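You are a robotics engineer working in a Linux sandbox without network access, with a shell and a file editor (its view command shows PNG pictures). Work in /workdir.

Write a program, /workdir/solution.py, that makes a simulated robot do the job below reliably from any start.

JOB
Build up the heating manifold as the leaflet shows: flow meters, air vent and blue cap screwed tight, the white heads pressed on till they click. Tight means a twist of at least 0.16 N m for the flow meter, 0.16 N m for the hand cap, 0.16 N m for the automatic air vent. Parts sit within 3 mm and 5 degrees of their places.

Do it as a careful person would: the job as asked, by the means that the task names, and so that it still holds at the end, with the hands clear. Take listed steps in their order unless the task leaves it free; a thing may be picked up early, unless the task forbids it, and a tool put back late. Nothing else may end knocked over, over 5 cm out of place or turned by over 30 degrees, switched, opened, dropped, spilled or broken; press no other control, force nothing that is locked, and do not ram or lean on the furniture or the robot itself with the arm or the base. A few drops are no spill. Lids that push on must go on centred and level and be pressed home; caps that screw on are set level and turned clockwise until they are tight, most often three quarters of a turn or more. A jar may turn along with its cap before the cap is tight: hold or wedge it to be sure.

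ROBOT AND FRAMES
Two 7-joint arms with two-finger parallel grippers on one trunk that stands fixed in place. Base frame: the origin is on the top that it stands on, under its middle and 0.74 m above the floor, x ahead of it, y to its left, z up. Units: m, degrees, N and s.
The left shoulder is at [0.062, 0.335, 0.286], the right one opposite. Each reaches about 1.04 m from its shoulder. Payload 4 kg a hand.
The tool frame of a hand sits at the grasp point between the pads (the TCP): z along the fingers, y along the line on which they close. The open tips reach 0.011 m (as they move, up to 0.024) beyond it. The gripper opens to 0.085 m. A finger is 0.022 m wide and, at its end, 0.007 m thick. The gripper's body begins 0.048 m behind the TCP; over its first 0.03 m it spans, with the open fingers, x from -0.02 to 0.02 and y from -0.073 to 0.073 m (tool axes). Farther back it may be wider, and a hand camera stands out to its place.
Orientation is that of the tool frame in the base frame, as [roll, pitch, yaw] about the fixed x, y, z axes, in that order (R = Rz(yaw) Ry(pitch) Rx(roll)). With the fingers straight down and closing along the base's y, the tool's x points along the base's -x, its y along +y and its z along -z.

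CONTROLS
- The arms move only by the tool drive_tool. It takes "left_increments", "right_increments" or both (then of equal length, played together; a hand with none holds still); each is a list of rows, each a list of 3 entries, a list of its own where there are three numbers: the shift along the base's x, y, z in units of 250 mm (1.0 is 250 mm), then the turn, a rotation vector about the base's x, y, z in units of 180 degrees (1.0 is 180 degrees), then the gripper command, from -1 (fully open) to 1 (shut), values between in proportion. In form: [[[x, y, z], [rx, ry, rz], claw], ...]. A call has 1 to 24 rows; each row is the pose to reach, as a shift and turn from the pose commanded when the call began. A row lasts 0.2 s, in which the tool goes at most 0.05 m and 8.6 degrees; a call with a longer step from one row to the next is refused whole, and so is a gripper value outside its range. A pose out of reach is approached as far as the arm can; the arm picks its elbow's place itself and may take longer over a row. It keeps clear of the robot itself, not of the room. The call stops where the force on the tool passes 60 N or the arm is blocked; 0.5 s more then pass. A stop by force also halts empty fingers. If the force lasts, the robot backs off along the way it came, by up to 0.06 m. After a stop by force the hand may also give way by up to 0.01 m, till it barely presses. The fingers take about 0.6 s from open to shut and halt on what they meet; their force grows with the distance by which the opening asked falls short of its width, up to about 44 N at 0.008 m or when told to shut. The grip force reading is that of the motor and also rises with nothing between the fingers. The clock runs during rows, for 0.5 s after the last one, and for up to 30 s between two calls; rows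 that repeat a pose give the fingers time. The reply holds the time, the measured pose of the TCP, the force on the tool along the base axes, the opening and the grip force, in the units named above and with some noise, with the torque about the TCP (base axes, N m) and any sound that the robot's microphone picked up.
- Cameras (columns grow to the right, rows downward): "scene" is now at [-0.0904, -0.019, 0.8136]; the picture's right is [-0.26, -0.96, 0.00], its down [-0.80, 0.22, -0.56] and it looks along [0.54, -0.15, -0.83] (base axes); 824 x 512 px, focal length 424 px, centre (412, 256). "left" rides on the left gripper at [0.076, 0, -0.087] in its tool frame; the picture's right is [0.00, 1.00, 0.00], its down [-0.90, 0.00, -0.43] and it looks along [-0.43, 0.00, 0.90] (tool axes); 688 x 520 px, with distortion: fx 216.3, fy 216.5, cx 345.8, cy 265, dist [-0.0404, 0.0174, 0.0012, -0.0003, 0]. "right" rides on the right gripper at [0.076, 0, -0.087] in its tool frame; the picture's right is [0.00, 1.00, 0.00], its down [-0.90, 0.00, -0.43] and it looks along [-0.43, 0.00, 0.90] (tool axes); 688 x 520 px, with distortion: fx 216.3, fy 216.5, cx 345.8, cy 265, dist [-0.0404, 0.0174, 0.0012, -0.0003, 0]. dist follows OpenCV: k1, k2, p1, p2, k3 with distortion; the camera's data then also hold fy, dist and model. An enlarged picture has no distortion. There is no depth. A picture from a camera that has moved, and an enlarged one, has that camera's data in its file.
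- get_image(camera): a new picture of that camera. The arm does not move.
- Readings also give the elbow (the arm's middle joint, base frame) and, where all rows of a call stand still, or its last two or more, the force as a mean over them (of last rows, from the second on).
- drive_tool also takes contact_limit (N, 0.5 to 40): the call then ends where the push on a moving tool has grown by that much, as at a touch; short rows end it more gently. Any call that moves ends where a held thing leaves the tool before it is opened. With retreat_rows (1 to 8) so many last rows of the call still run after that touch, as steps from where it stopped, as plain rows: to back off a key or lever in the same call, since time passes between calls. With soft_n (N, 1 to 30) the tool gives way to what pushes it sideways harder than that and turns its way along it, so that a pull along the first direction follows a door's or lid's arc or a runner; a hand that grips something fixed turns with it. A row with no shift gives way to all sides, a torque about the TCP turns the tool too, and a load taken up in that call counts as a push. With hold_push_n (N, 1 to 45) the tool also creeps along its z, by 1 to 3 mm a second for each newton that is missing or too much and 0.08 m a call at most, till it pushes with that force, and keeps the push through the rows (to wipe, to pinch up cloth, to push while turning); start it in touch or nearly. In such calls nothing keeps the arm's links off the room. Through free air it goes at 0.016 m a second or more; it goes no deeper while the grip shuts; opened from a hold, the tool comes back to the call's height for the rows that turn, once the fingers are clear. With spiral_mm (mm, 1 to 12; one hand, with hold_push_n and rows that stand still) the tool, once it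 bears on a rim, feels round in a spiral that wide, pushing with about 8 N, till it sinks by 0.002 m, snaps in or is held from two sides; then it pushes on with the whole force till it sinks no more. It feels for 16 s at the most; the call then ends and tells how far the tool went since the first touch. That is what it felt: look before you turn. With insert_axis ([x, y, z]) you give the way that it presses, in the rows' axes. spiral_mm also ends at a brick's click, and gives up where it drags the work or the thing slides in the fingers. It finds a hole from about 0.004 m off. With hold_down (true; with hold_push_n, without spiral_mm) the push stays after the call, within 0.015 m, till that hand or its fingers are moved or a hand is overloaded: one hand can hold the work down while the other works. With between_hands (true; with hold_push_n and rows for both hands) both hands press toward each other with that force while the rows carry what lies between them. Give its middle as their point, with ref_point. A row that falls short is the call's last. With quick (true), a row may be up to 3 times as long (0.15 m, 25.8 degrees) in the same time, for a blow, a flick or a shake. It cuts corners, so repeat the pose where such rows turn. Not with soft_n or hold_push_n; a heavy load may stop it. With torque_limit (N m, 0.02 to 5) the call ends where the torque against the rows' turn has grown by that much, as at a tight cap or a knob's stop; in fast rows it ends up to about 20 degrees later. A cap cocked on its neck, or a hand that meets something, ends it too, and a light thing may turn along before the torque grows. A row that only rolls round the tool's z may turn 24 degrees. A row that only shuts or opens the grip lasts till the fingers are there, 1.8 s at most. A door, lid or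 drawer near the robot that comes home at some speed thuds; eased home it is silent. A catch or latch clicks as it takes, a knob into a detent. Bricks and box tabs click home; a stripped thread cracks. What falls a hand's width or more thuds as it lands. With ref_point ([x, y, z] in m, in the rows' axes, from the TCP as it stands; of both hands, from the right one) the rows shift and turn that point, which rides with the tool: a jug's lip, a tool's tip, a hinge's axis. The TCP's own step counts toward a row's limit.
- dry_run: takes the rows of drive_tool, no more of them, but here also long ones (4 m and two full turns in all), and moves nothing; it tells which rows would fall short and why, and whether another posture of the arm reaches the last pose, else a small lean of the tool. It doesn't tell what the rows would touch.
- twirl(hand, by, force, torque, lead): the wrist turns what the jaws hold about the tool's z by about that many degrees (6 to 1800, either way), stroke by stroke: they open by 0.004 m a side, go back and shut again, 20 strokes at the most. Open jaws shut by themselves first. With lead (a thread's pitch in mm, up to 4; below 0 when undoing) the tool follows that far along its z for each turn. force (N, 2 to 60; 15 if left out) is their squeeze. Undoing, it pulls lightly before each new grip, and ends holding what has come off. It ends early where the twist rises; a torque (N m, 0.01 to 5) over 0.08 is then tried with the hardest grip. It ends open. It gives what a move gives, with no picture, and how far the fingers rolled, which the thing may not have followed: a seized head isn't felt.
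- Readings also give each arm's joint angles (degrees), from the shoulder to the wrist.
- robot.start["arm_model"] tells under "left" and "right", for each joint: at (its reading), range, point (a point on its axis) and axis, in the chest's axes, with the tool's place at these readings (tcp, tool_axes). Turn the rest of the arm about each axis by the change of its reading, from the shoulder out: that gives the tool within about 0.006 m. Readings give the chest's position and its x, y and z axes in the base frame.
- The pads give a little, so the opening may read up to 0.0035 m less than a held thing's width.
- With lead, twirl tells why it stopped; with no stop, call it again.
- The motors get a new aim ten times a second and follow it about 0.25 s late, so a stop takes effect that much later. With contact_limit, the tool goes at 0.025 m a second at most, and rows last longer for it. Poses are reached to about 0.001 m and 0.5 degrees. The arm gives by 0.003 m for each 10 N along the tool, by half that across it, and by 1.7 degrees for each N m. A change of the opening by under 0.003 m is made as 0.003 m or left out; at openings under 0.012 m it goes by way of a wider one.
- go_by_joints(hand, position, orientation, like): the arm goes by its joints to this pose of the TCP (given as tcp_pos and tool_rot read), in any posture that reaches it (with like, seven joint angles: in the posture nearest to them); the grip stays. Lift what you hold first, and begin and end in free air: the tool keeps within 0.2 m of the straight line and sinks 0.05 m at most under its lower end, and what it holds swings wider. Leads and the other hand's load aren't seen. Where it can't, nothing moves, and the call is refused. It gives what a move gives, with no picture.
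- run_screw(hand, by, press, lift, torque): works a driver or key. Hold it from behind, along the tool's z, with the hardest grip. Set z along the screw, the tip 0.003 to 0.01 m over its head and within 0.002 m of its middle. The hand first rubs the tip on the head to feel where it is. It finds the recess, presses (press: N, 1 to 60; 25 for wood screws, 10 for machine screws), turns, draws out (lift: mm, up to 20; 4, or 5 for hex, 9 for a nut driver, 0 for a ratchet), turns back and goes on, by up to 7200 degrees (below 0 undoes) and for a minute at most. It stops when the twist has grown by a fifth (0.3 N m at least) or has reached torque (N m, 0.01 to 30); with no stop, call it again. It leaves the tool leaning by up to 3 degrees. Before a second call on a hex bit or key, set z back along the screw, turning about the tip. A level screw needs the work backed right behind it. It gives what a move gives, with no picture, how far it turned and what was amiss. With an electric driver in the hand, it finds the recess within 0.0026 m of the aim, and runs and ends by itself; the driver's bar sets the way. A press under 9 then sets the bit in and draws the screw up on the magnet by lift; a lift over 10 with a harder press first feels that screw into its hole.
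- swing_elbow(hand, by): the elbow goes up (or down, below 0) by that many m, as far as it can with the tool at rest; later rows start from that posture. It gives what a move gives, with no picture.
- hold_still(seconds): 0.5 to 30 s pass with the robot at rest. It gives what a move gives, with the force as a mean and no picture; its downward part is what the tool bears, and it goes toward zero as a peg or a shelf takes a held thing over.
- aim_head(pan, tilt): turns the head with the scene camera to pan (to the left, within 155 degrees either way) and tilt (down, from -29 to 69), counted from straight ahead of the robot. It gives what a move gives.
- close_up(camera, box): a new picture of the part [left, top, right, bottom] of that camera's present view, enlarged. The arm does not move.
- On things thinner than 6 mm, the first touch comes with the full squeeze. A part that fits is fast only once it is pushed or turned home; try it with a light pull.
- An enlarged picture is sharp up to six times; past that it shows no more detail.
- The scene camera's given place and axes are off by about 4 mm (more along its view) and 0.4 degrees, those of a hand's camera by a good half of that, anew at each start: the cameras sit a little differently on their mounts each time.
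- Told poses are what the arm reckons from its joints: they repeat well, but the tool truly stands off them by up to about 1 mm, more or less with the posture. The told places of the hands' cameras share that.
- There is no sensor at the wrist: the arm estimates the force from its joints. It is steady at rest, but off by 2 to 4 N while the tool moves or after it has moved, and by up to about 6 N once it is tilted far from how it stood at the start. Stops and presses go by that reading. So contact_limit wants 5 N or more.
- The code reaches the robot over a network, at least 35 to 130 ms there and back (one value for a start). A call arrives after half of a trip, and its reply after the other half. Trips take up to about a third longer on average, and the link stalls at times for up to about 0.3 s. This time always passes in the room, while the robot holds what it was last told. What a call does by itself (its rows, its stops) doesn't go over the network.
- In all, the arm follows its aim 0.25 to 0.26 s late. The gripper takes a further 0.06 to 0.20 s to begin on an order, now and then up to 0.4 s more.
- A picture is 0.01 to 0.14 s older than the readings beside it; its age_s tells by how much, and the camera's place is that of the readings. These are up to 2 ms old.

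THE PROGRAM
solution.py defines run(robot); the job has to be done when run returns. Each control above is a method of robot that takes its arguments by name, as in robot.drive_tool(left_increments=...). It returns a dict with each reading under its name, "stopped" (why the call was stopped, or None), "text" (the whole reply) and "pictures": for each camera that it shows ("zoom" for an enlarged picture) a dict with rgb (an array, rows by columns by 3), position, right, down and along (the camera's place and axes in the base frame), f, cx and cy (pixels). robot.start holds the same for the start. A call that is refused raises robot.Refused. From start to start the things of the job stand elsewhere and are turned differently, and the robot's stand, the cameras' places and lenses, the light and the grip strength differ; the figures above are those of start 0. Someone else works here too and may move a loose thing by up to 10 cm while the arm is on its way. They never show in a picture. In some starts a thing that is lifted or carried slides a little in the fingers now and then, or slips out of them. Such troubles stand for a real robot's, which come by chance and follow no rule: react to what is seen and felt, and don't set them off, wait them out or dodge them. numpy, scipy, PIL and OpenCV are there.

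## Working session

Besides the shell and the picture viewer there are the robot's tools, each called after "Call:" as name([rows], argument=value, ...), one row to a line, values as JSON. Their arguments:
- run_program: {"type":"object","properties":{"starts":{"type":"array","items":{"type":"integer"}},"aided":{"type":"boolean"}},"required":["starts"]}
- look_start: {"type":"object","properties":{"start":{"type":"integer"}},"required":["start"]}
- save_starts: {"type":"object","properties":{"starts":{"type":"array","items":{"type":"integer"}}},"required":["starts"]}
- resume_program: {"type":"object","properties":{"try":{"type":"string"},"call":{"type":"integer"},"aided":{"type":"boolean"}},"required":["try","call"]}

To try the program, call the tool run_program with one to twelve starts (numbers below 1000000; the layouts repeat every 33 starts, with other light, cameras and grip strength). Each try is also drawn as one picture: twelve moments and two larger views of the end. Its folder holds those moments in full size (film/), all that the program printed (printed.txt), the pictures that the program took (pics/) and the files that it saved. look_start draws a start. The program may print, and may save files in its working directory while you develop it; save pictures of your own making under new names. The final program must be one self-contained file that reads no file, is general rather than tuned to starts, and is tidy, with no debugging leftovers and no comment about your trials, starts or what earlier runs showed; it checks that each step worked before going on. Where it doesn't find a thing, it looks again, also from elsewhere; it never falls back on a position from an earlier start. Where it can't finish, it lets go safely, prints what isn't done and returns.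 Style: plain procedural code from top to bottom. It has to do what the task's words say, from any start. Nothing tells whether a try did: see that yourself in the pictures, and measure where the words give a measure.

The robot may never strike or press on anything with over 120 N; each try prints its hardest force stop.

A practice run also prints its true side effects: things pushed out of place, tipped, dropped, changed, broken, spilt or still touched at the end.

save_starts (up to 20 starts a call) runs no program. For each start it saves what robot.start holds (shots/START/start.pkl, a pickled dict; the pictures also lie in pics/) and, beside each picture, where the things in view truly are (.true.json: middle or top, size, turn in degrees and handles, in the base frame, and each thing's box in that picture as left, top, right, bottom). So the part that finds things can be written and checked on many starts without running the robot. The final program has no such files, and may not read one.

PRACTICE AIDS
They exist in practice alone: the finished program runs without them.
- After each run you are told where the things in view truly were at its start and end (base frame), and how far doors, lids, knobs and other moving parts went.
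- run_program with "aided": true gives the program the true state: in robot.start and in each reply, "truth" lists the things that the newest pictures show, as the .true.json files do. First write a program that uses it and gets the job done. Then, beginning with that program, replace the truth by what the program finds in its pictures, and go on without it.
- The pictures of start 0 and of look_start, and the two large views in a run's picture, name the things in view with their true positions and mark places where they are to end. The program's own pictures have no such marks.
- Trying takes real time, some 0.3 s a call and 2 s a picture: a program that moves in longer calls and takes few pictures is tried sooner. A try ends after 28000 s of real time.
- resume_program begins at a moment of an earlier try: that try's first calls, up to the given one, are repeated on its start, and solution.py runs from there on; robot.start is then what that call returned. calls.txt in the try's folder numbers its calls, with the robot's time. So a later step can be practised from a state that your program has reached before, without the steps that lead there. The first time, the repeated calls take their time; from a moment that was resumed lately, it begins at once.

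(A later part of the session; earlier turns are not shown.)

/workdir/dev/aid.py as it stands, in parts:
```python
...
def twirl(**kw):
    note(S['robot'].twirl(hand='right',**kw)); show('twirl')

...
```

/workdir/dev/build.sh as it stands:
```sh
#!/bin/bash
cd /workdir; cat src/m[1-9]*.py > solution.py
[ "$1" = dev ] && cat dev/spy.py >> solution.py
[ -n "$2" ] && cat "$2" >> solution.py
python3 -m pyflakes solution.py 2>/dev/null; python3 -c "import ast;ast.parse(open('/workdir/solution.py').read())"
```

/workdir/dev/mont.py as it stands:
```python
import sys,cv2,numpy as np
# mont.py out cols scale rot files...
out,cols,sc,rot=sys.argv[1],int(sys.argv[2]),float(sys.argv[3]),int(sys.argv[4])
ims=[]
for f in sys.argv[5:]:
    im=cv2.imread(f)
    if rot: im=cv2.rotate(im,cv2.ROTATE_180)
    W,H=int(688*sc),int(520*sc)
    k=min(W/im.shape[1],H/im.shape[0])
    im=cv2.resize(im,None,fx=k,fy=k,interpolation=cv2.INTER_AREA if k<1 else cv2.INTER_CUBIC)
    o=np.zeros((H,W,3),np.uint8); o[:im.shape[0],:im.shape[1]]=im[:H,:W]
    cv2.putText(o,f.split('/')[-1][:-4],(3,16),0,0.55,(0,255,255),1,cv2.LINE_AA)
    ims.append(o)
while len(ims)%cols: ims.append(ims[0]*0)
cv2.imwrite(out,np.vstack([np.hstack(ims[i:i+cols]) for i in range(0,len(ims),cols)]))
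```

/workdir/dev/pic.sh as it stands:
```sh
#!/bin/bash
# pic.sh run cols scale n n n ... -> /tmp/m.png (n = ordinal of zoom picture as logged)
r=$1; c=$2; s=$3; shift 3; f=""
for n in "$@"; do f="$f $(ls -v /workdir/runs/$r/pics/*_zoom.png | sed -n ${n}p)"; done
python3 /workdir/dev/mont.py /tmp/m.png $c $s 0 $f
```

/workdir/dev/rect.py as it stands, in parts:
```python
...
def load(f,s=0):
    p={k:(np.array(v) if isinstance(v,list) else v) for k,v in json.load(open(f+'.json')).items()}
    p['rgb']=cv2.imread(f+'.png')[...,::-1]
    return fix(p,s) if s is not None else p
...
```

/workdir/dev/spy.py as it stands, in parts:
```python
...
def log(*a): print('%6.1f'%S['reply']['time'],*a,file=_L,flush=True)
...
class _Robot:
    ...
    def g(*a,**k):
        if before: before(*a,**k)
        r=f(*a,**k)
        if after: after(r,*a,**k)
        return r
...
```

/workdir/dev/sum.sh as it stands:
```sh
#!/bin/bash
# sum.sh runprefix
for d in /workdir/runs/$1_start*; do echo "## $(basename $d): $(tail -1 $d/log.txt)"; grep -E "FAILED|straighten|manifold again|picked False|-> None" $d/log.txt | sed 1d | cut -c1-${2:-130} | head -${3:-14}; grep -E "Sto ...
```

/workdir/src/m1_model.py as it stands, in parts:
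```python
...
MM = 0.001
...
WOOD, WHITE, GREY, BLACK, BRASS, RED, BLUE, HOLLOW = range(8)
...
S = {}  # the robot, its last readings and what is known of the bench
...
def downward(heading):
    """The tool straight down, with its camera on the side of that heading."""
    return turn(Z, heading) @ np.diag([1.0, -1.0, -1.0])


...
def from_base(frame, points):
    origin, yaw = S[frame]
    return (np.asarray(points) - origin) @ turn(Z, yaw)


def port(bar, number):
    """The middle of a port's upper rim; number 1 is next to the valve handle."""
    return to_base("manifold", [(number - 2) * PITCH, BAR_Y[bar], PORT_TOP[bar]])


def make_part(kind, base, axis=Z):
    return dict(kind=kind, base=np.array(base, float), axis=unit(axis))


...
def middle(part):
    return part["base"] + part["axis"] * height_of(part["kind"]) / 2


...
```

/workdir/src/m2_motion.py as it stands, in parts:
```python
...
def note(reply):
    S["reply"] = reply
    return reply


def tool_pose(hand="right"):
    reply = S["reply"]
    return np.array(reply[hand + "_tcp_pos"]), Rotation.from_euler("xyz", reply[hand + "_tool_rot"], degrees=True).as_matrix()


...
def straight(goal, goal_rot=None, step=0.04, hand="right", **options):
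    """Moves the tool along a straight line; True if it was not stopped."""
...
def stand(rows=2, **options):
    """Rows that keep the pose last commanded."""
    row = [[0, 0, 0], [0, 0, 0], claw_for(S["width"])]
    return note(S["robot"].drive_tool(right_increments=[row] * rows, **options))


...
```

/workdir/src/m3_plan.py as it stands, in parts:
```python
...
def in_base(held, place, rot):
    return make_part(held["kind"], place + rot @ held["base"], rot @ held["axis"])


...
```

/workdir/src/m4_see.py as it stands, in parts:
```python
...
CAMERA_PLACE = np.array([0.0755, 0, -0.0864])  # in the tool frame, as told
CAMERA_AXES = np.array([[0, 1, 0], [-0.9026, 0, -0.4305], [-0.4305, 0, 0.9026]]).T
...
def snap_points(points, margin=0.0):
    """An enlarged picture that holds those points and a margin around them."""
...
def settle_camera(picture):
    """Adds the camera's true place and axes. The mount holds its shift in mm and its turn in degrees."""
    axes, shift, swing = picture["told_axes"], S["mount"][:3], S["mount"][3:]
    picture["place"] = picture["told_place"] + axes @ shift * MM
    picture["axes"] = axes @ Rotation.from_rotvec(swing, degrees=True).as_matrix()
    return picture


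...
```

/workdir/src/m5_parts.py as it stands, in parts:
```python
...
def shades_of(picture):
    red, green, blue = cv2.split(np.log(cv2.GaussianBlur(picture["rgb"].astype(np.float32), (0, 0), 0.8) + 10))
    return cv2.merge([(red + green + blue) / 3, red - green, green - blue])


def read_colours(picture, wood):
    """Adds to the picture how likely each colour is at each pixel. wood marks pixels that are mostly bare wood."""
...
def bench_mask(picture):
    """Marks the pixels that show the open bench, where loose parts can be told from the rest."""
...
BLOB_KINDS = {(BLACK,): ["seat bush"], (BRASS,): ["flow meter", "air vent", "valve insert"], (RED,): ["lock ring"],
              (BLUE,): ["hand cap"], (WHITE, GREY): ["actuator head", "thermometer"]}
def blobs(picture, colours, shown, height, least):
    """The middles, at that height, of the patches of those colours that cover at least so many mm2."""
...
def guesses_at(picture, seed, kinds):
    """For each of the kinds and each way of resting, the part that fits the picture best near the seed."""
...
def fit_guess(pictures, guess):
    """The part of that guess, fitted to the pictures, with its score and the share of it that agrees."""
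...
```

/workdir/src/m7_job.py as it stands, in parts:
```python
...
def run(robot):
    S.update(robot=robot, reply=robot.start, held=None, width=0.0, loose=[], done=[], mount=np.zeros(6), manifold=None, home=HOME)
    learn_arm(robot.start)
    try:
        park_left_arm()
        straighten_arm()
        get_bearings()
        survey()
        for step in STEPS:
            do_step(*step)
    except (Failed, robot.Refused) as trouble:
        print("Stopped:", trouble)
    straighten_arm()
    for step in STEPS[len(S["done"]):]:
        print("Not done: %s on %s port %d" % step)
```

View /tmp/m.png

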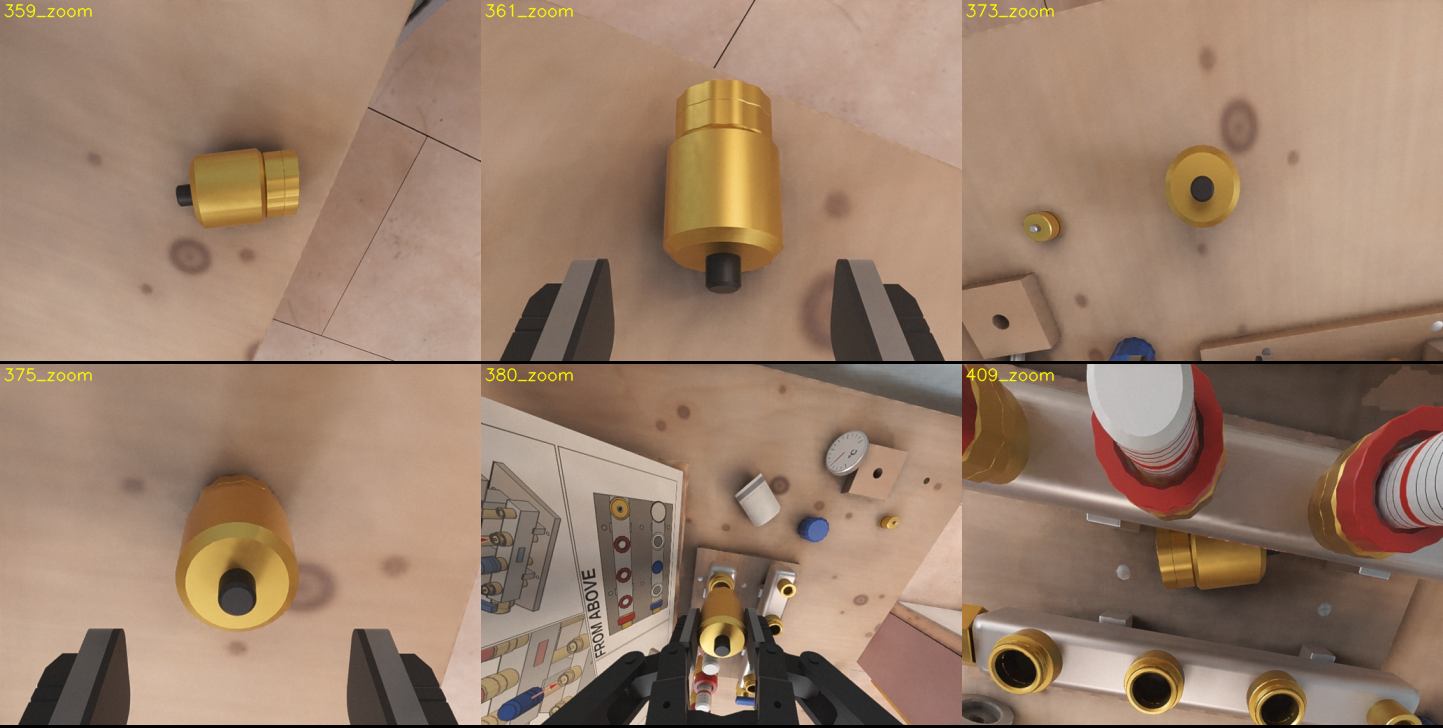

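```bash
cd /workdir && grep -v "^ *[0-9.]*    #" runs/025_start2/log.txt | sed -n '/flow meter.*red., 2/,$p' | cut -c1-170 | head -40; echo; grep -v "^ *[0-9.]*    #" runs/025_start4/log.txt | sed -n '/seat bush.*red., 3/,$p' | cut -c1-250 | head -6; echo;  grep -v "^ *[0-9.]*    #" runs/025_start6/log.txt | sed -n '/actuator head.*blue., 1/,$p' | cut -c1-170 | head -16
```

```text
 635.8 == ('flow meter', 'red', 2) call 241
 637.2 port red 2 origin [ 467.3 -219.7    0. ] truth-est [ 0.7 -0.3  0. ]
 639.9 look meter@[-309.   75.] t101 -> None pic 77
 643.0 look meter@[-208.   94.] t101 -> None pic 78
 664.4 survey 8 vent@[-154.  281.] t90; meter@[-309.   75.] t101; ring@[-571.  205.] t0; ring@[-469.   41.] t0; cap@[-65.  59.] t0; ring@[-550.   50.] t0; insert@[-36. 22
 691.9 look meter@[-309.   75.] t101 -> None pic 87
 713.2 survey 9 vent@[-154.  282.] t90; meter@[-208.   94.] t101; meter@[-309.   75.] t101; ring@[-469.   41.] t0; ring@[-571.  205.] t0; cap@[-65.  59.] t0; ring@[-550. 
 738.4 look meter@[-309.   75.] t101 -> None pic 96
 741.9 look meter@[-208.   94.] t101 -> None pic 97
 763.1 survey 9 vent@[-154.  282.] t90; meter@[-208.   93.] t101; meter@[-309.   75.] t101; ring@[-468.   42.] t0; ring@[-571.  205.] t0; cap@[-65.  59.] t0; ring@[-550. 
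 791.1 look meter@[-309.   75.] t101 -> None pic 106
 794.6 look meter@[-208.   93.] t101 -> None pic 107
 815.0 survey 9 vent@[-154.  282.] t90; meter@[-309.   75.] t101; ring@[-469.   42.] t0; ring@[-571.  206.] t0; cap@[-65.  59.] t0; thermometer@[-33. 144.] t0; ring@[-550
 845.2 look meter@[-309.   75.] t101 -> None pic 116
 868.4 survey 9 vent@[-154.  282.] t90; meter@[-309.   75.] t101; ring@[-469.   41.] t0; cap@[-65.  59.] t0; thermometer@[-33. 144.] t0; ring@[-571.  205.] t0; ring@[-550
 895.3 look meter@[-309.   75.] t101 -> None pic 125
 898.7 look meter@[-209.   93.] t101 -> None pic 126
 898.7 FAILED the flow meter can't be taken upright call 343
 921.3 survey 9 vent@[-154.  282.] t90; meter@[-309.   75.] t101; ring@[-469.   42.] t0; thermometer@[-34. 144.] t0; cap@[-65.  59.] t0; ring@[-571.  206.] t0; ring@[-550
 950.9 port red 2 origin [ 467.5 -219.7    0. ] truth-est [ 0.5 -0.3  0. ]
 953.3 look meter@[-309.   75.] t101 -> meter@[-309.   75.] t101 q0.62 s0.69 truth-est [ 0.1 -1.1 -0. ] tilt 101/101 pic 136
 953.3 grip then 0 cost 3.0 margin 11.4 gap 7 lean 41 call 364
 963.8 picked True w 0.0296
 977.8 set meter@[-308.   90.] t0
 982.3 look meter@[-308.   90.] t0 -> None pic 138
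1003.9 survey 10 vent@[-154.  282.] t90; head@[-149.  167.] t90; thermometer@[-34. 144.] t0; meter@[-308.   91.] t0; ring@[-571.  205.] t0; ring@[-469.   42.] t0; cap@[-6
1034.2 look meter@[-308.   91.] t0 -> None pic 147
1058.0 survey 10 vent@[-154.  281.] t90; head@[-149.  167.] t90; thermometer@[-33. 144.] t0; meter@[-308.   91.] t0; ring@[-469.   42.] t0; cap@[-65.  59.] t0; ring@[-571
1086.8 look meter@[-308.   91.] t0 -> None pic 156
1108.3 survey 10 vent@[-154.  282.] t90; head@[-149.  167.] t90; thermometer@[-34. 144.] t0; meter@[-308.   90.] t0; ring@[-469.   42.] t0; cap@[-65.  59.] t0; ring@[-571
1137.7 look meter@[-308.   90.] t0 -> None pic 165
1160.3 survey 10 vent@[-154.  281.] t90; head@[-149.  167.] t90; thermometer@[-33. 144.] t0; meter@[-308.   91.] t0; ring@[-469.   42.] t0; ring@[-571.  205.] t0; cap@[-6
1191.7 look meter@[-308.   91.] t0 -> None pic 174
1215.0 survey 10 vent@[-154.  281.] t90; head@[-149.  167.] t90; thermometer@[-33. 144.] t0; meter@[-308.   90.] t0; ring@[-469.   41.] t0; cap@[-65.  59.] t0; ring@[-571
1244.5 look meter@[-308.   90.] t0 -> None pic 183
1265.2 survey 10 vent@[-154.  282.] t90; head@[-149.  167.] t90; thermometer@[-33. 144.] t0; meter@[-308.   91.] t0; ring@[-469.   42.] t0; cap@[-65.  59.] t0; ring@[-571
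1296.8 look meter@[-308.   91.] t0 -> None pic 192
1320.6 survey 10 vent@[-153.  281.] t90; head@[-149.  167.] t90; thermometer@[-34. 144.] t0; meter@[-308.   90.] t0; ring@[-469.   42.] t0; cap@[-65.  59.] t0; ring@[-571
1348.8 look meter@[-308.   90.] t0 -> None pic 201
1369.8 survey 10 vent@[-154.  282.] t90; head@[-149.  167.] t90; thermometer@[-33. 144.] t0; meter@[-308.   91.] t0; ring@[-469.   42.] t0; cap@[-65.  59.] t0; ring@[-571

 183.5 == ('seat bush', 'red', 3) call 89
 184.8 port red 3 origin [ 517.4 -169.4    0. ] truth-est [ 0.6 -0.5  0. ]
 201.3 survey 15 vent@[-194.  133.] t90; head@[-275.  128.] t90; meter@[-338.   90.] t101; ring@[-505.  252.] t0; ring@[-473.  117.] t0; head@[-72. 202.] t90; meter@[-426.   50.] t101; meter@[-585.  157.] t101; insert@[-125.  118.] t0; insert@[-419. 
 227.2 look bush@[-119.   34.] t0 -> None pic 40
 248.4 survey 14 vent@[-195.  133.] t90; head@[-275.  128.] t90; meter@[-338.   90.] t101; ring@[-506.  252.] t0; ring@[-473.  117.] t0; head@[-73. 202.] t90; meter@[-427.   50.] t101; meter@[-585.  157.] t101; insert@[-125.  118.] t0; ring@[-560.  2
 290.6 survey 12 vent@[-194.  133.] t90; head@[-275.  128.] t90; head@[-73. 202.] t90; meter@[-585.  157.] t101; meter@[-427.   51.] t101; ring@[-473.  117.] t0; meter@[-338.   90.] t101; ring@[-506.  253.] t0; ring@[-559.  260.] t0; cap@[-38.  69.] 

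1219.6 == ('actuator head', 'blue', 1) call 427
1222.5 port blue 1 origin [ 518.2 -119.3    0. ] truth-est [-0.2  0.3  0. ]
1226.6 look head@[-85. 301.] t90 -> head@[-84. 300.] t90 q0.95 s0.78 truth-est [0.2 0.3 0. ] tilt 90/90 pic 88
1226.6 grip then 90 cost 0.8 margin 8.5 gap 7 lean 10 call 431
1234.5 picked True w 0.0375
1245.6 set head@[-338.  120.] t90
1247.1 look head@[-338.  120.] t90 -> head@[-341.  121.] t90 q0.97 s0.76 truth-est [ 0.4 -0.1  0. ] tilt 90/90 pic 90
1247.1 grip then 0 cost 1.4 margin 9.8 gap 7 lean 50 call 443
1254.4 picked False w 0.0515
1258.2 look head@[-341.  121.] t90 -> head@[-340.  121.] t90 q0.96 s0.75 truth-est [-0.1 -0.6  0. ] tilt 90/90 pic 92
1258.2 grip then 0 cost 1.4 margin 9.8 gap 7 lean 50 call 448
1262.6 picked False w 0.0515
1266.5 look head@[-340.  121.] t90 -> head@[-340.  121.] t90 q0.95 s0.75 truth-est [-0.1 -0.5  0. ] tilt 90/90 pic 94
1266.5 grip then 0 cost 1.4 margin 9.8 gap 7 lean 50 call 452
1270.7 picked False w 0.0515
1274.8 look head@[-340.  121.] t90 -> head@[-340.  121.] t90 q0.96 s0.75 truth-est [-0.2 -0.4  0. ] tilt 90/90 pic 96
```

```bash
cd /workdir && g(){ ls -v runs/$1/pics/*_zoom.png | sed -n ${2}p; }; python3 dev/mont.py /tmp/m.png 3 0.7 0 $(g 025_start2 77) $(g 025_start2 78) $(g 025_start2 138) $(g 025_start4 40) $(g 025_start6 91) $(g 025_start5 119)
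```

```text
(no output)
```

View /tmp/m.png

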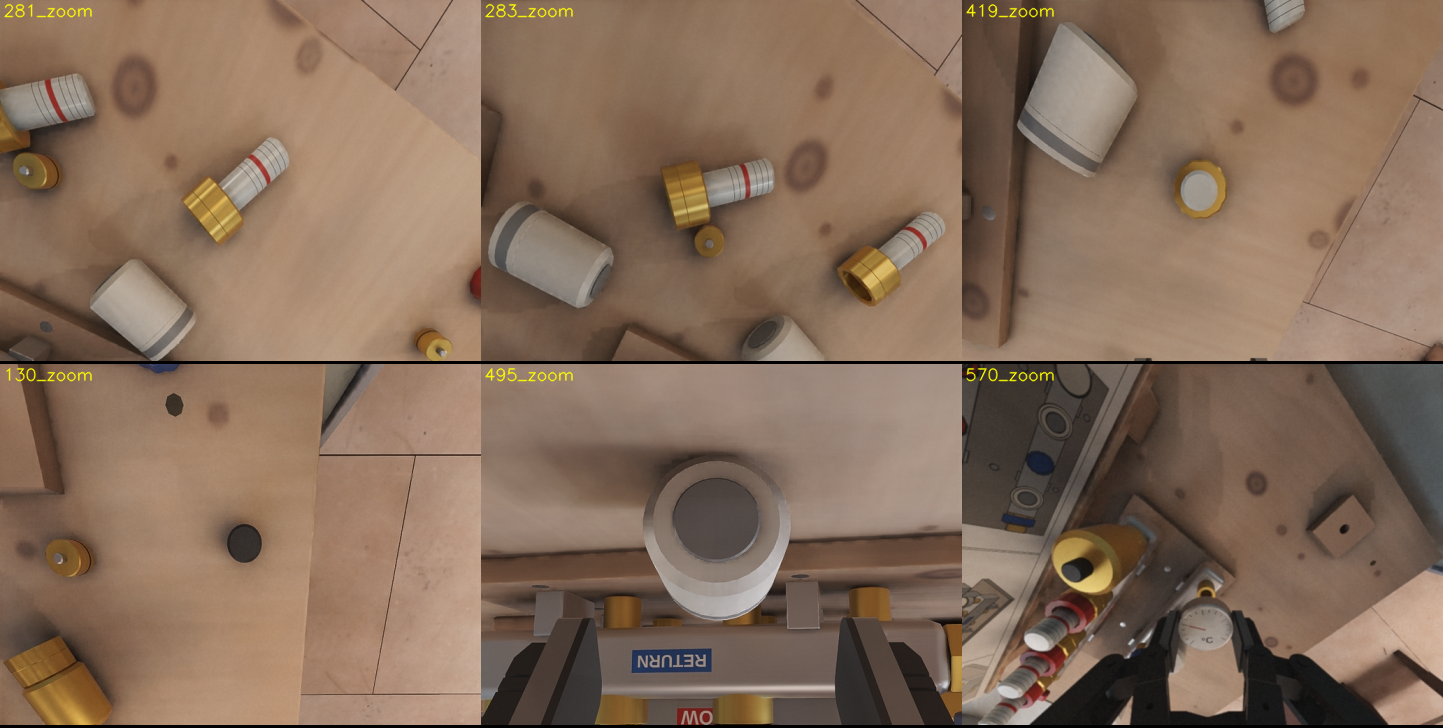

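```bash
cd /workdir && cat > dev/rp.py <<'E'
# replay helpers: load a run's picture (ordinal n) with the state at step k
import pickle,sys,time,glob,json,os,re
for m in sorted(glob.glob('/workdir/src/m[1-9]*.py')): exec(open(m).read())
np.set_printoptions(precision=2,suppress=True,linewidth=200)
def files(run): return sorted(glob.glob(f'/workdir/runs/{run}/pics/*_zoom.png'),key=lambda f:int(os.path.basename(f).split('_')[0]))
def state(run,k):
    S.clear(); S.update(pickle.load(open(f'/workdir/runs/{run}/state_{k:02d}.pkl','rb')))
def pic(run,n,w=0.03):
    f=files(run)[n-1]; j=json.load(open(f[:-4]+'.json'))
    axes=np.array([j['right'],j['down'],j['along']]).T; rot=axes@CAMERA_AXES.T
    return settle_camera(dict(rgb=cv2.imread(f)[...,::-1].copy(),told_place=np.array(j['position']),told_axes=axes,f=j['f'],centre=np.array([j['cx'],j['cy']]),tool=(np.array(j['position'])-rot@CAMERA_PLACE,rot),opening=w))
PAL=np.array([(90,130,170),(255,255,255),(128,128,128),(0,0,0),(0,200,255),(0,0,255),(255,0,0)],np.float32)
def cmap(p): return np.uint8(np.tensordot(p['chances'],PAL,(0,0)))
def tile(ims,cols):
    H=max(i.shape[0] for i in ims);W=max(i.shape[1] for i in ims)
    ims=[cv2.copyMakeBorder(np.ascontiguousarray(i),0,H-i.shape[0]+2,0,W-i.shape[1]+2,0) for i in ims]
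    while len(ims)%cols: ims.append(ims[0]*0)
    return np.vstack([np.hstack(ims[i:i+cols]) for i in range(0,len(ims),cols)])
E
cat > /tmp/a.py <<'E'
exec(open('/workdir/dev/rp.py').read())
ims=[]
for run,k,n in [('025_start2',4,77),('025_start2',4,138),('025_start4',2,40)]:
    state(run,k); p=pic(run,n); p['bench']=bench_mask(p); read_colours(p,p['bench'])
    print(run,p['rgb'].shape,S['wood'],np.median(shades_of(p)[p['bench']],0),S['bench'])
    ims.append(cv2.resize(np.uint8(cmap(p)*(0.5+0.5*p['bench'][...,None])),(480,360)))
    for colours,kinds in BLOB_KINDS.items():
        for seed in blobs(p,colours,p['bench'],0.015,250 if WHITE in colours else 60):
            print(colours,from_base('bench',seed)*1e3,[(g['kind'][-5:],g['tilt'],int(g['score']),(lambda f:f and (round(f['quality'],2),round(f['sharp'],2)))(fit_guess([p],g))) for g in guesses_at(p,seed,kinds)])
cv2.imwrite('/tmp/m.png',tile(ims,3))
E
python3 /tmp/a.py
```

```text
025_start2 (516, 688, 3) [4.83 0.1  0.1 ] [4.94 0.2  0.19] (array([ 0.8 , -0.49,  0.  ]), np.float64(0.0549865930374055))
(4,) [-267.78   65.75   15.  ] [('meter', 180, 916, None), (' vent', 90, 1212, None), (' vent', 90, 1124, None)]
(4,) [-204.78  108.41   15.  ] [('meter', 101, 354, None), (' vent', 90, 458, None)]
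(4,) [-389.59   19.     15.  ] []
(4,) [-437.84   43.75   15.  ] [(' vent', 90, 435, None)]
(4,) [-313.69  126.75   15.  ] [('meter', 101, 354, None), (' vent', 90, 468, None)]
(4,) [-239.37  185.64   15.  ] [('meter', 101, 310, None), (' vent', 90, 351, None)]
(4,) [-437.3    87.99   15.  ] [('meter', 101, 530, None), (' vent', 0, 623, None), (' vent', 90, 676, None), (' vent', 90, 581, None)]
(4,) [-368.05  117.99   15.  ] []
(5,) [-450.22   50.65   15.  ] [(' ring', 0, 78, None), (' ring', 90, 77, None), (' ring', 90, 77, None)]
025_start2 (516, 688, 3) [4.83 0.1  0.1 ] [4.86 0.19 0.18] (array([ 0.8 , -0.49,  0.  ]), np.float64(0.0549865930374055))
(4,) [-257.25  132.63   15.  ] [(' vent', 90, 303, None)]
(4,) [-253.11   48.18   15.  ] [('meter', 180, 1037, None), (' vent', 90, 1376, None), (' vent', 90, 1323, None)]
(4,) [-389.04  186.3    15.  ] []
(1, 2) [-298.01  174.77   15.  ] []
025_start4 (516, 688, 3) [4.98 0.13 0.12] [4.88 0.22 0.2 ] (array([ 0.85, -0.44,  0.  ]), np.float64(-0.09598159662609454))
(4,) [-83.45  22.54  15.  ] [('meter', 180, 465, None), (' vent', 90, 552, None), (' vent', 90, 543, None)]
(4,) [-74.82 128.34  15.  ] []
(4,) [-124.72  115.76   15.  ] [('nsert', 0, 270, (np.float64(0.85), np.float64(0.8))), ('nsert', 90, 271, (np.float64(0.66), np.float64(0.41))), ('nsert', 90, 235, (np.float64(0.62), np.float64(0.4))), ('nsert', 139, 292, (np.float64(0.89), np.float64(0.75))), ('nsert', 139, 262, (np.float64(0.67), np.float64(0.37)))]
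(4,) [-171.09   20.34   15.  ] [('meter', 180, 249, None), (' vent', 90, 295, None)]
(4,) [-190.2   132.28   15.  ] [(' vent', 90, 1754, (np.float64(0.98), np.float64(0.75))), (' vent', 90, 1646, None)]
(4,) [-206.05  171.14   15.  ] [('meter', 101, 982, None), (' vent', 90, 1046, None)]
```

View /tmp/m.png

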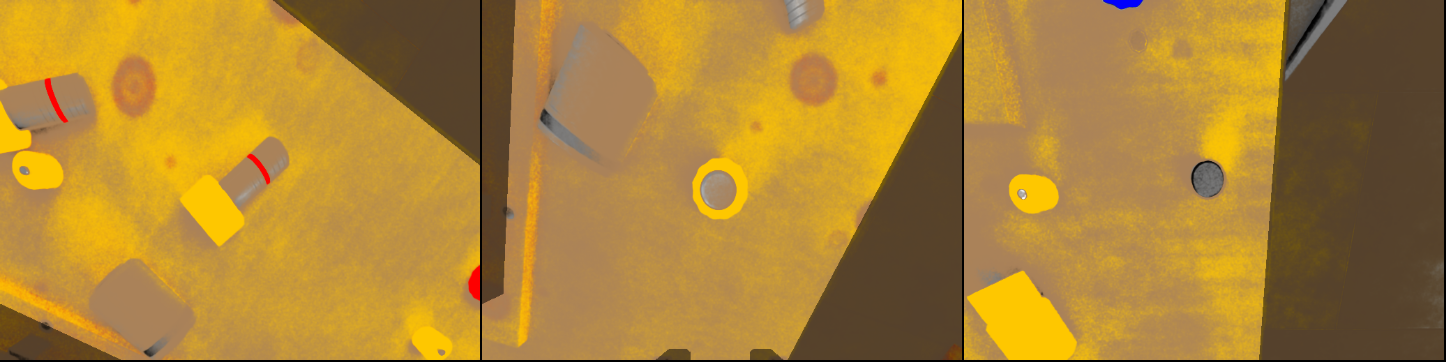

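```bash
cd /workdir
cat > dev/res.py <<'E'

def resume(robot,run,k):
    S.update(_pickle.load(open('/workdir/runs/%s/state_%02d.pkl'%(run,k),'rb')))
    S.update(robot=_Robot(robot),reply=robot.start)
    if 'right_tcp_pos' not in robot.start: note(robot.hold_still(seconds=0.5))
E
cat dev/res.py > /tmp/x.py; cat >> /tmp/x.py <<'E'
def run(robot):
    resume(robot,'025_start0',9)
    S['width']=0; S['held']=make_part('air vent',[0,0,0.0489],-Z)
    P=port('red',4); rot=tool_pose()[1]; rot=downward(np.degrees(np.arctan2(*rot[1::-1,0])))
    at=lambda h,d=(0,0): P+[d[0]*MM,d[1]*MM,0.0489+h*MM]
    def e(t,g): log(t,(tool_pose()[0]-g)*1e3,np.degrees(Rotation.from_matrix(tool_pose()[1]@rot.T).as_rotvec()),S['reply']['right_ft_force'],S['reply']['stopped'] and 'STOP')
    global _FLAGS; _FLAGS=''
    for rep in range(2):
      for name,kw in (('plain',{}),('cl',dict(contact_limit=7))):
        straight(at(30),rot); e('up',at(30))
        for h in (12,8,6,4,2):
            straight(at(h),rot,step=0.002,**kw); e(name+str(h),at(h))
        stand(); e('stand',at(2))
        for i in range(2): straight(at(2),rot); e('again',at(2))
    for d in ((0,0),(1,0),(2,0),(-1,0),(-2,0),(0,1),(0,2),(0,-1),(0,-2)):
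        straight(at(4,d),rot); straight(at(3,d),rot)
        straight(at(-5,d),rot,step=0.002,contact_limit=7); e('touch %s'%(d,),at(0))
        stand(3,hold_push_n=8); e('  push',at(0))
    straight(at(20),rot)
E
dev/build.sh dev /tmp/x.py
```

```text
(no output)
```

Call:
resume_program(try="025_start0", call=337, aided=true)

```text
start 0: the program ran to its end; ended at 941 s after 73 calls; force stops 0; side effects: floor vent is still touched; picture: runs/026_start0/film.png
truly, at the start (base frame, m): heating manifold middle [0.524, -0.12, 0.053], turned 0.0 degrees; seat bush middle [0.683, -0.244, 0.009], turned 21.0 degrees; lock ring middle [0.301, -0.26, 0.006], turned 93.0 degrees; valve insert middle [0.319, -0.208, 0.011], turned -141.0 degrees; seat bush middle [0.333, -0.17, 0.009], turned 144.0 degrees; lock ring middle [0.364, -0.316, 0.006], turned 46.0 degrees; valve insert middle [0.443, -0.349, 0.011], turned 58.0 degrees; seat bush middle [0.726, -0.36, 0.009], turned -56.0 degrees; lock ring middle [0.551, -0.234, 0.006], turned 4.0 degrees; valve insert middle [0.729, -0.297, 0.011], turned -27.0 degrees; dial thermometer middle [0.787, -0.206, 0.013], turned -10.0 degrees; flow meter middle [0.479, -0.264, 0.013], turned 131.0 degrees; flow meter middle [0.272, -0.104, 0.013], turned -146.0 degrees; flow meter middle [0.568, -0.341, 0.013], turned 7.0 degrees; actuator head middle [0.399, -0.241, 0.019], turned 69.0 degrees; actuator head middle [0.722, -0.112, 0.019], turned 48.0 degrees
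truly, at the end (base frame, m): heating manifold middle [0.525, -0.122, 0.053], turned 0.0 degrees; seat bush middle [0.462, -0.081, 0.098], turned 23.0 degrees; lock ring middle [0.577, -0.082, 0.123], turned 78.0 degrees; valve insert middle [0.319, -0.208, 0.011], turned -141.0 degrees; seat bush middle [0.578, -0.082, 0.098], turned 159.0 degrees; lock ring middle [0.519, -0.082, 0.123], turned 50.0 degrees; valve insert middle [0.443, -0.349, 0.011], turned 58.0 degrees; seat bush middle [0.52, -0.081, 0.098], turned -51.0 degrees; lock ring middle [0.462, -0.082, 0.123], turned -1.0 degrees; valve insert middle [0.729, -0.297, 0.011], turned -27.0 degrees; dial thermometer middle [0.787, -0.206, 0.013], turned -10.0 degrees; flow meter middle [0.519, -0.082, 0.126], turned -75.0 degrees; flow meter middle [0.461, -0.081, 0.126], turned 118.0 degrees; flow meter middle [0.577, -0.082, 0.126], turned -61.0 degrees; actuator head middle [0.399, -0.241, 0.019], turned 69.0 degrees; actuator head middle [0.722, -0.112, 0.019], turned 48.0 degrees
```

```bash
cd /workdir; cut -c8- runs/026_start0/log.txt; grep -h "port red\|port blue" runs/025_start0/log.txt | head -10; python3 - <<'E'
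import json,glob,os
f=sorted(glob.glob('/workdir/runs/025_start0/pics/*zoom.json'))[0]
print(os.listdir('/workdir/runs/025_start0/pics')[:6])
E
```

```text
up [-0.6 -0.4  0. ] [ 0.  -0.1 -0.1] [0.4, 0.6, -1.7] None
plain12 [-0.2  1.  -0.9] [ 0.  0. -0.] [-0.1, 0.5, 0.3] None
plain8 [ 0.2 -0.7  0.4] [-0.  -0.  -0.1] [0.4, 0.8, -0.7] None
plain6 [-0.2  0.5  0.3] [0.1 0.4 0.5] [1.7, 0.9, -0.2] None
plain4 [ 0.9 -0.4  0.2] [ 0.  -0.1 -0. ] [0.2, -0.7, -0.4] None
plain2 [-1.3 -0.2 -0.5] [ 0.  -0.1 -0. ] [1.6, -0.8, 0.9] None
stand [-1.1 -0.3 -0.5] [ 0.  -0.1 -0.1] [1.6, -0.7, 0.9] None
again [0.2 0.2 0.1] [ 0.  -0.1 -0.1] [-0.2, 0.1, -1.7] None
again [0.  0.3 0.1] [ 0.  -0.1 -0.1] [-0.2, 0.1, -1.7] None
up [-0.1 -0.5 -1.2] [-0.2  0.2 -0.1] [1.2, 0.5, -0.7] None
cl12 [ 0.6 -0.   0.8] [-0.2  0.2 -0.1] [1.1, 2.1, -0.8] None
cl8 [-0.2  0.4  0.3] [ 0.3 -0.   0.4] [0.4, 0.4, 0.2] None
cl6 [-0.4 -0.6 -0.3] [ 0.3  0.1 -0.1] [1.5, 0.7, 0.4] None
cl4 [0.8 0.8 0.1] [-0.2 -0.3 -0.1] [0.9, 1.4, -1.1] None
cl2 [-0.7  0.4  0.2] [-0.2  0.2  0. ] [1.5, 0.5, 0.2] None
stand [-0.6  0.2  0.2] [-0.2  0.2  0. ] [1.5, 0.5, 0.1] None
again [ 0.5 -0.3 -0.5] [ 0.3  0.1 -0.1] [-0.4, 1.8, -0.5] None
again [-0.7  0.3  0.3] [-0.2  0.2  0. ] [0.7, 0.0, -1.6] None
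up [ 0.3 -0.9 -0.3] [ 0.  -0.2 -0.1] [0.8, -0.2, -2.2] None
plain12 [0.  0.5 0.1] [ 0.1 -0.3 -0. ] [0.4, -0.4, 0.8] None
plain8 [ 0.2 -0.3  0.7] [0.2 0.2 0.5] [0.6, -0.1, 0.0] None
plain6 [ 0.  -0.  -0.6] [-0.3  0.4  0. ] [1.6, 0.2, -1.0] None
plain4 [0.3 0.6 0.6] [ 0.  -0.2 -0. ] [0.1, -0.1, -0.9] None
plain2 [-0.3 -0.8 -0.7] [ 0.  -0.2 -0.1] [1.6, 1.7, -0.6] None
stand [-0.1 -0.8 -0.5] [ 0.  -0.2 -0.1] [1.6, 1.7, -0.6] None
again [ 0.8 -0.1  0. ] [ 0.2  0.2 -0.1] [0.6, 0.7, -0.5] None
again [-1.8  0.5  0.4] [ 0.  -0.2 -0.1] [1.4, 0.9, -1.7] None
up [ 0.1 -0.4 -0.7] [-0.1  0.1 -0.1] [1.2, 1.2, -2.1] None
cl12 [0.8 0.6 0.6] [-0.1  0.1  0. ] [1.0, 1.4, 1.0] None
cl8 [-0.4  0.2  0. ] [-0.1  0.1  0. ] [0.8, 1.5, 0.1] None
cl6 [-0.1 -0.2 -0.2] [ 0.4 -0.1  0. ] [1.9, 1.1, -0.5] None
cl4 [ 0.1 -0.1  0. ] [-0.1 -0.  -0.1] [0.6, 0.3, 0.5] None
cl2 [0.4 0.2 0.3] [-0.1 -0.  -0. ] [0.3, 1.0, 0.0] None
stand [ 0.4  0.2 -0.1] [-0.1 -0.  -0. ] [0.2, 1.2, 0.0] None
again [0.4 0.2 0.4] [-0.1 -0.   0.5] [0.4, 1.4, 0.6] None
again [-1.  -0.3  0.5] [-0.1 -0.  -0. ] [1.7, 1.4, 0.3] None
touch (0, 0) [ 0.7 -0.5 -0.9] [ 0.  -0.2 -0.1] [4.2, 1.5, -1.6] STOP
  push [ 0.8 -0.5 -0.9] [ 0.1 -0.1 -0.2] [1.4, -0.7, 6.8] None
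touch (1, 0) [0.1 1.9 1.3] [-0.   0.1  0.3] [-0.5, -3.2, 3.8] None
  push [0.1 2.  1.3] [-0.1  0.1  0.3] [-1.4, -3.6, 6.6] None
touch (2, 0) [ 1.9 -0.4 -0.4] [-0.1 -0.  -0. ] [-1.4, 0.8, 5.6] None
  push [ 1.6 -0.2 -0.7] [-0.1 -0.1 -0. ] [-1.8, 0.4, 7.0] None
touch (-1, 0) [-1.6 -0.3  1.5] [-0.   0.1 -0. ] [0.3, 0.5, 0.2] STOP
  push [-1.6 -0.3  1.4] [-0. -0. -0.] [-1.3, -0.2, 5.7] None
touch (-2, 0) [-2.6  0.8  1.6] [ 0.1 -0.1  0.1] [1.0, -0.2, 0.4] STOP
  push [-2.6  0.8  1.6] [ 0.1 -0.2  0.1] [-1.1, -1.0, 5.9] None
touch (0, 1) [ 0.9 -0.4  0.8] [-0.8 -0.2 -0.1] [0.5, -1.1, -1.8] STOP
  push [ 1.3 -0.3 -0.8] [-0.4 -0.1 -0.1] [0.5, -1.8, 7.4] None
touch (0, 2) [-2.6  6.1  1.9] [0.9 0.6 0.1] [0.6, 0.3, 0.5] STOP
  push [-2.4  6.2  1.9] [0.7 0.5 0.1] [-0.7, -0.1, 6.0] None
touch (0, -1) [-0.6 -1.8  1.6] [-0.3  0.2  0.1] [0.4, -0.2, 1.0] STOP
  push [-0.6 -1.9  1.6] [-0.2  0.3  0.2] [-1.7, -1.1, 6.6] None
touch (0, -2) [ 0.  -1.2  0.1] [-0.2  0.1  0.1] [0.0, -0.1, 5.7] None
  push [-0.2 -1.   0.1] [-0.2 -0.3  0.1] [-0.1, -0.7, 8.0] None
  79.4 port red 1 origin [ 518.  -120.5    0. ] truth-est [0.  0.5 0. ]
 111.3 port red 2 origin [ 518.2 -120.6    0. ] truth-est [-0.2  0.6  0. ]
 140.9 port red 3 origin [ 518.2 -120.7    0. ] truth-est [-0.2  0.7  0. ]
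 174.3 port red 1 origin [ 518.  -120.5    0. ] truth-est [0.  0.5 0. ]
 350.6 port red 2 origin [ 517.7 -120.6    0. ] truth-est [0.3 0.6 0. ]
 522.5 port red 3 origin [ 518.  -120.5    0. ] truth-est [0.  0.5 0. ]
 689.9 port red 1 origin [ 517.9 -120.7    0. ] truth-est [0.1 0.7 0. ]
 725.7 port red 2 origin [ 518.3 -120.7    0. ] truth-est [-0.3  0.7  0. ]
 763.4 port red 3 origin [ 518.2 -120.9    0. ] truth-est [-0.2  0.9  0. ]
 823.1 port red 4 origin [ 518.1 -120.7    0. ] truth-est [-0.1  0.7  0. ]
['458_zoom.json', '298_zoom.json', '176_zoom.json', '477_zoom.json', '277_zoom.json', '416_zoom.json']
```

```bash
cd /workdir && cat dev/res.py > /tmp/x.py; cat >> /tmp/x.py <<'E'
def tv(tag):
    snap_points(middle(in_base(S['held'],*tool_pose())),0.03)
    t=[t for t in S['truth'] if 'vent' in t['name']]; m=[t for t in S['truth'] if 'manifold' in t['name']]
    log(tag,'tcp',tool_pose()[0]*1e3,'rot',S['reply']['right_tool_rot'],'F',S['reply']['right_ft_force'],'T',S['reply']['right_ft_torque'],t and (t[0]['centre'],t[0]['tilt'],t[0]['yaw']),m and m[0]['centre'],S['reply']['stopped'])
def run(robot):
    resume(robot,'025_start0',9)
    S['width']=0; S['held']=make_part('air vent',[0,0,0.0489],-Z)
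    P=port('red',4); rot=tool_pose()[1]; rot=downward(np.degrees(np.arctan2(*rot[1::-1,0])))
    at=lambda h,d=(0,0): P+[d[0]*MM,d[1]*MM,0.0489+h*MM]
    tv('start')
    straight(at(6),rot,step=0.005,contact_limit=7); tv('over')
    straight(at(-4),rot,step=0.002,contact_limit=7); tv('touch')
    stand(3,hold_push_n=8); tv('push')
    for k in range(3):
        p,r=tool_pose()
        rows=[[[0,0,0],[0,0,-20*(i+1)/180],1] for i in range(3)]
        note(S['robot'].drive_tool(right_increments=rows,hold_push_n=8)); tv('turned')
    p,r=tool_pose()
    straight(p+0.006*Z,r,step=0.002,contact_limit=8); tv('pull')
    r=note(S['robot'].twirl(hand="right", by=1800, force=15, torque=0.25, lead=1.5)); tv('twirl')
E
dev/build.sh dev /tmp/x.py
```

```text
(no output)
```

Call:
resume_program(try="025_start0", call=337, aided=true)

```text
start 0: the program crashed; ended at 866 s after 0 calls; force stops 0; side effects: floor vent is still touched; picture: runs/027_start0/film.png
truly, at the start (base frame, m): heating manifold middle [0.524, -0.12, 0.053], turned 0.0 degrees; seat bush middle [0.683, -0.244, 0.009], turned 21.0 degrees; lock ring middle [0.301, -0.26, 0.006], turned 93.0 degrees; valve insert middle [0.319, -0.208, 0.011], turned -141.0 degrees; seat bush middle [0.333, -0.17, 0.009], turned 144.0 degrees; lock ring middle [0.364, -0.316, 0.006], turned 46.0 degrees; valve insert middle [0.443, -0.349, 0.011], turned 58.0 degrees; seat bush middle [0.726, -0.36, 0.009], turned -56.0 degrees; lock ring middle [0.551, -0.234, 0.006], turned 4.0 degrees; valve insert middle [0.729, -0.297, 0.011], turned -27.0 degrees; dial thermometer middle [0.787, -0.206, 0.013], turned -10.0 degrees; flow meter middle [0.479, -0.264, 0.013], turned 131.0 degrees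; flow meter middle [0.272, -0.104, 0.013], turned -146.0 degrees; flow meter middle [0.568, -0.341, 0.013], turned 7.0 degrees; actuator head middle [0.399, -0.241, 0.019], turned 69.0 degrees; actuator head middle [0.722, -0.112, 0.019], turned 48.0 degrees
truly, at the end (base frame, m): heating manifold middle [0.524, -0.12, 0.053], turned 0.0 degrees; lock ring middle [0.576, -0.081, 0.123], turned 79.0 degrees; valve insert middle [0.319, -0.208, 0.011], turned -141.0 degrees; lock ring middle [0.518, -0.081, 0.123], turned 51.0 degrees; valve insert middle [0.443, -0.349, 0.011], turned 58.0 degrees; lock ring middle [0.461, -0.08, 0.123], turned 0.0 degrees; valve insert middle [0.729, -0.297, 0.011], turned -27.0 degrees; dial thermometer middle [0.787, -0.206, 0.013], turned -10.0 degrees; flow meter middle [0.518, -0.08, 0.126], turned -75.0 degrees; flow meter middle [0.46, -0.08, 0.126], turned 118.0 degrees; flow meter middle [0.576, -0.08, 0.126], turned -60.0 degrees; actuator head middle [0.399, -0.241, 0.019], turned 69.0 degrees; actuator head middle [0.722, -0.112, 0.019], turned 48.0 degrees; hand cap middle [0.703, -0.195, 0.014], turned 128.0 degrees; automatic air vent middle [0.634, -0.081, 0.161], turned -132.0 degrees; heating manifold leaflet middle [0.522, 0.069, 0.203], turned 0.0 degrees
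Traceback (most recent call last):
  File "solution.py", line 1570, in run
    tv('start')
    ~~^^^^^^^^^
  File "solution.py", line 1562, in tv
    snap_points(middle(in_base(S['held'],*tool_pose())),0.03)
    ~~~~~~~~~~~^^^^^^^^^^^^^^^^^^^^^^^^^^^^^^^^^^^^^^^^^^^^^^
  File "solution.py", line 658, in snap_points
    lens = S["robot"].start["pictures"]["right"]
           ~~~~~~~~~~~~~~~~~~~~~~~~~~~~^^^^^^^^^
KeyError: 'right'
```

```bash
cd /workdir; cut -c8-260 runs/027_start0/log.txt
```

```text
(no output)
```

```bash
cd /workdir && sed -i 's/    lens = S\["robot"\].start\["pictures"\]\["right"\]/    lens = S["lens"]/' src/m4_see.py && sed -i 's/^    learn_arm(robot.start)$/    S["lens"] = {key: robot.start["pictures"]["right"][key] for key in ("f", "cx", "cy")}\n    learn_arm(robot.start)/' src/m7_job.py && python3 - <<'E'
s=open('/workdir/dev/res.py').read()
s+="    S.setdefault('lens',dict(f=216.3,cx=345.8,cy=265))\n"
old=open('/workdir/dev/res.py').read()
open('/workdir/dev/res.py','w').write(s)
x=open('/tmp/x.py').read().replace(old,s); open('/tmp/x.py','w').write(x)
E
dev/build.sh dev /tmp/x.py
```

```text
(no output)
```

Call:
resume_program(try="025_start0", call=337, aided=true)

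```text
start 0: the program ran to its end; ended at 938 s after 17 calls; force stops 0; side effects: none; picture: runs/028_start0/film.png
truly, at the start (base frame, m): heating manifold middle [0.524, -0.12, 0.053], turned 0.0 degrees; seat bush middle [0.683, -0.244, 0.009], turned 21.0 degrees; lock ring middle [0.301, -0.26, 0.006], turned 93.0 degrees; valve insert middle [0.319, -0.208, 0.011], turned -141.0 degrees; seat bush middle [0.333, -0.17, 0.009], turned 144.0 degrees; lock ring middle [0.364, -0.316, 0.006], turned 46.0 degrees; valve insert middle [0.443, -0.349, 0.011], turned 58.0 degrees; seat bush middle [0.726, -0.36, 0.009], turned -56.0 degrees; lock ring middle [0.551, -0.234, 0.006], turned 4.0 degrees; valve insert middle [0.729, -0.297, 0.011], turned -27.0 degrees; dial thermometer middle [0.787, -0.206, 0.013], turned -10.0 degrees; flow meter middle [0.479, -0.264, 0.013], turned 131.0 degrees; flow meter middle [0.272, -0.104, 0.013], turned -146.0 degrees; flow meter middle [0.568, -0.341, 0.013], turned 7.0 degrees; actuator head middle [0.399, -0.241, 0.019], turned 69.0 degrees; actuator head middle [0.722, -0.112, 0.019], turned 48.0 degrees
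truly, at the end (base frame, m): heating manifold middle [0.524, -0.121, 0.053], turned 0.0 degrees; lock ring middle [0.576, -0.081, 0.123], turned 79.0 degrees; valve insert middle [0.319, -0.208, 0.011], turned -141.0 degrees; lock ring middle [0.518, -0.081, 0.123], turned 50.0 degrees; valve insert middle [0.443, -0.349, 0.011], turned 58.0 degrees; lock ring middle [0.461, -0.081, 0.123], turned 0.0 degrees; valve insert middle [0.729, -0.297, 0.011], turned -27.0 degrees; dial thermometer middle [0.787, -0.206, 0.013], turned -10.0 degrees; flow meter middle [0.518, -0.081, 0.126], turned -75.0 degrees; flow meter middle [0.46, -0.081, 0.126], turned 118.0 degrees; flow meter middle [0.576, -0.081, 0.126], turned -60.0 degrees; actuator head middle [0.399, -0.241, 0.019], turned 69.0 degrees; actuator head middle [0.722, -0.112, 0.019], turned 48.0 degrees; hand cap middle [0.703, -0.195, 0.014], turned 128.0 degrees; automatic air vent middle [0.634, -0.081, 0.13], turned 54.0 degrees; heating manifold leaflet middle [0.522, 0.069, 0.203], turned 0.0 degrees
```

```bash
cd /workdir; cut -c8-260 runs/028_start0/log.txt
```

```text
start tcp [634.5 -80.3 180.8] rot [179.8, -0.5, 9.7] F [0.8, -1.2, -1.5] T [0.02, -0.01, -0.01] ([0.634, -0.081, 0.159], 0, -135.0) [0.524, -0.12, 0.053] None
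   #2 drive_tool {'contact_limit': 7} [633.4 -81.4 160.2] F [0.8, 0.5, 0.6] w 0.0336 None []
over tcp [633.4 -81.4 160.2] rot [-180.0, -0.1, 9.7] F [0.8, 0.5, 0.6] T [-0.23, 0.2, 0.01] ([0.633, -0.082, 0.138], 0, -135.0) [0.524, -0.12, 0.053] None
   #4 drive_tool {'contact_limit': 7} [634.  -79.9 155.5] F [1.2, 1.1, -2.3] w 0.0336 touch []
touch tcp [634.  -79.9 155.5] rot [179.9, 0.0, 9.8] F [1.2, 1.1, -2.3] T [-0.18, 0.06, 0.09] ([0.634, -0.081, 0.133], 0, -135.0) [0.524, -0.121, 0.053] stopped in row 4 (right hand): the force on the tool changed by as much as was asked; the commanded p
   #6 drive_tool {'hold_push_n': 8} [634.  -79.9 155.5] F [-0.8, 1.4, 7.2] w 0.0336 None []
push tcp [634.  -79.9 155.5] rot [179.9, -0.1, 9.8] F [-0.8, 1.4, 7.2] T [-0.26, 0.21, 0.07] ([0.634, -0.081, 0.133], 0, -135.0) [0.524, -0.121, 0.053] None
   #8 drive_tool {'hold_push_n': 8} [633.9 -80.4 155.2] F [-2.1, -0.9, 7.4] w 0.0336 None []
turned tcp [633.9 -80.4 155.2] rot [-180.0, 0.1, -49.9] F [-2.1, -0.9, 7.4] T [0.0, 0.31, 0.01] ([0.634, -0.081, 0.133], 0, 166.0) [0.524, -0.121, 0.053] None
   #10 drive_tool {'hold_push_n': 8} [633.5 -80.6 154.8] F [-1.8, 0.6, 6.0] w 0.0336 None []
turned tcp [633.5 -80.6 154.8] rot [179.9, 0.1, -110.1] F [-1.8, 0.6, 6.0] T [0.0, 0.42, -0.08] ([0.634, -0.081, 0.133], 0, 106.0) [0.524, -0.121, 0.053] None
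   #12 drive_tool {'hold_push_n': 8} [633.1 -80.2 154.5] F [-2.4, 0.1, 8.4] w 0.0336 None []
turned tcp [633.1 -80.2 154.5] rot [180.0, 0.0, -170.0] F [-2.4, 0.1, 8.4] T [-0.08, 0.51, -0.04] ([0.634, -0.081, 0.133], 0, 46.0) [0.524, -0.121, 0.053] None
   #14 drive_tool {'contact_limit': 8} [633.2 -80.1 154.5] F [-0.2, 0.8, -0.2] w 0.0336 None []
pull tcp [633.2 -80.1 154.5] rot [180.0, -0.1, -170.0] F [-0.2, 0.8, -0.2] T [-0.04, 0.4, -0.04] ([0.634, -0.081, 0.133], 0, 46.0) [0.524, -0.121, 0.053] None
   #16 twirl {'by': 1800, 'force': 15, 'torque': 0.25, 'lead': 1.5} [633.6 -80.  151.6] F [2.4, 0.6, -0.7] w 0.0504 None ['fingers rolled: 710.0', 'strokes: 5']
twirl tcp [633.6 -80.  151.6] rot [179.8, -0.6, -160.5] F [2.4, 0.6, -0.7] T [-0.14, 0.49, -0.04] ([0.634, -0.081, 0.13], 0, 54.0) [0.524, -0.121, 0.053] None
```

```bash
cd /workdir && cat dev/res.py > /tmp/x.py; cat >> /tmp/x.py <<'E'
def tv(tag):
    snap_points(port('red',4)+0.02*Z,0.04)
    t=[t for t in S['truth'] if 'vent' in t['name']]; m=[t for t in S['truth'] if 'manifold' in t['name']]
    log(tag,'tcp',tool_pose()[0]*1e3,'rot',S['reply']['right_tool_rot'],'F',S['reply']['right_ft_force'],'T',S['reply']['right_ft_torque'],t and (t[0]['centre'],t[0]['tilt'],t[0]['yaw']),m and m[0]['centre'],S['reply']['stopped'])
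def run(robot):
    resume(robot,'025_start0',9)
    S['width']=0; S['held']=make_part('air vent',[0,0,0.0489],-Z)
    tv('start')
    for k in range(3):
        r=note(S['robot'].twirl(hand="right", by=170, force=15, torque=0.25, lead=1.5)); tv('twirl')
E
dev/build.sh dev /tmp/x.py
```

```text
(no output)
```

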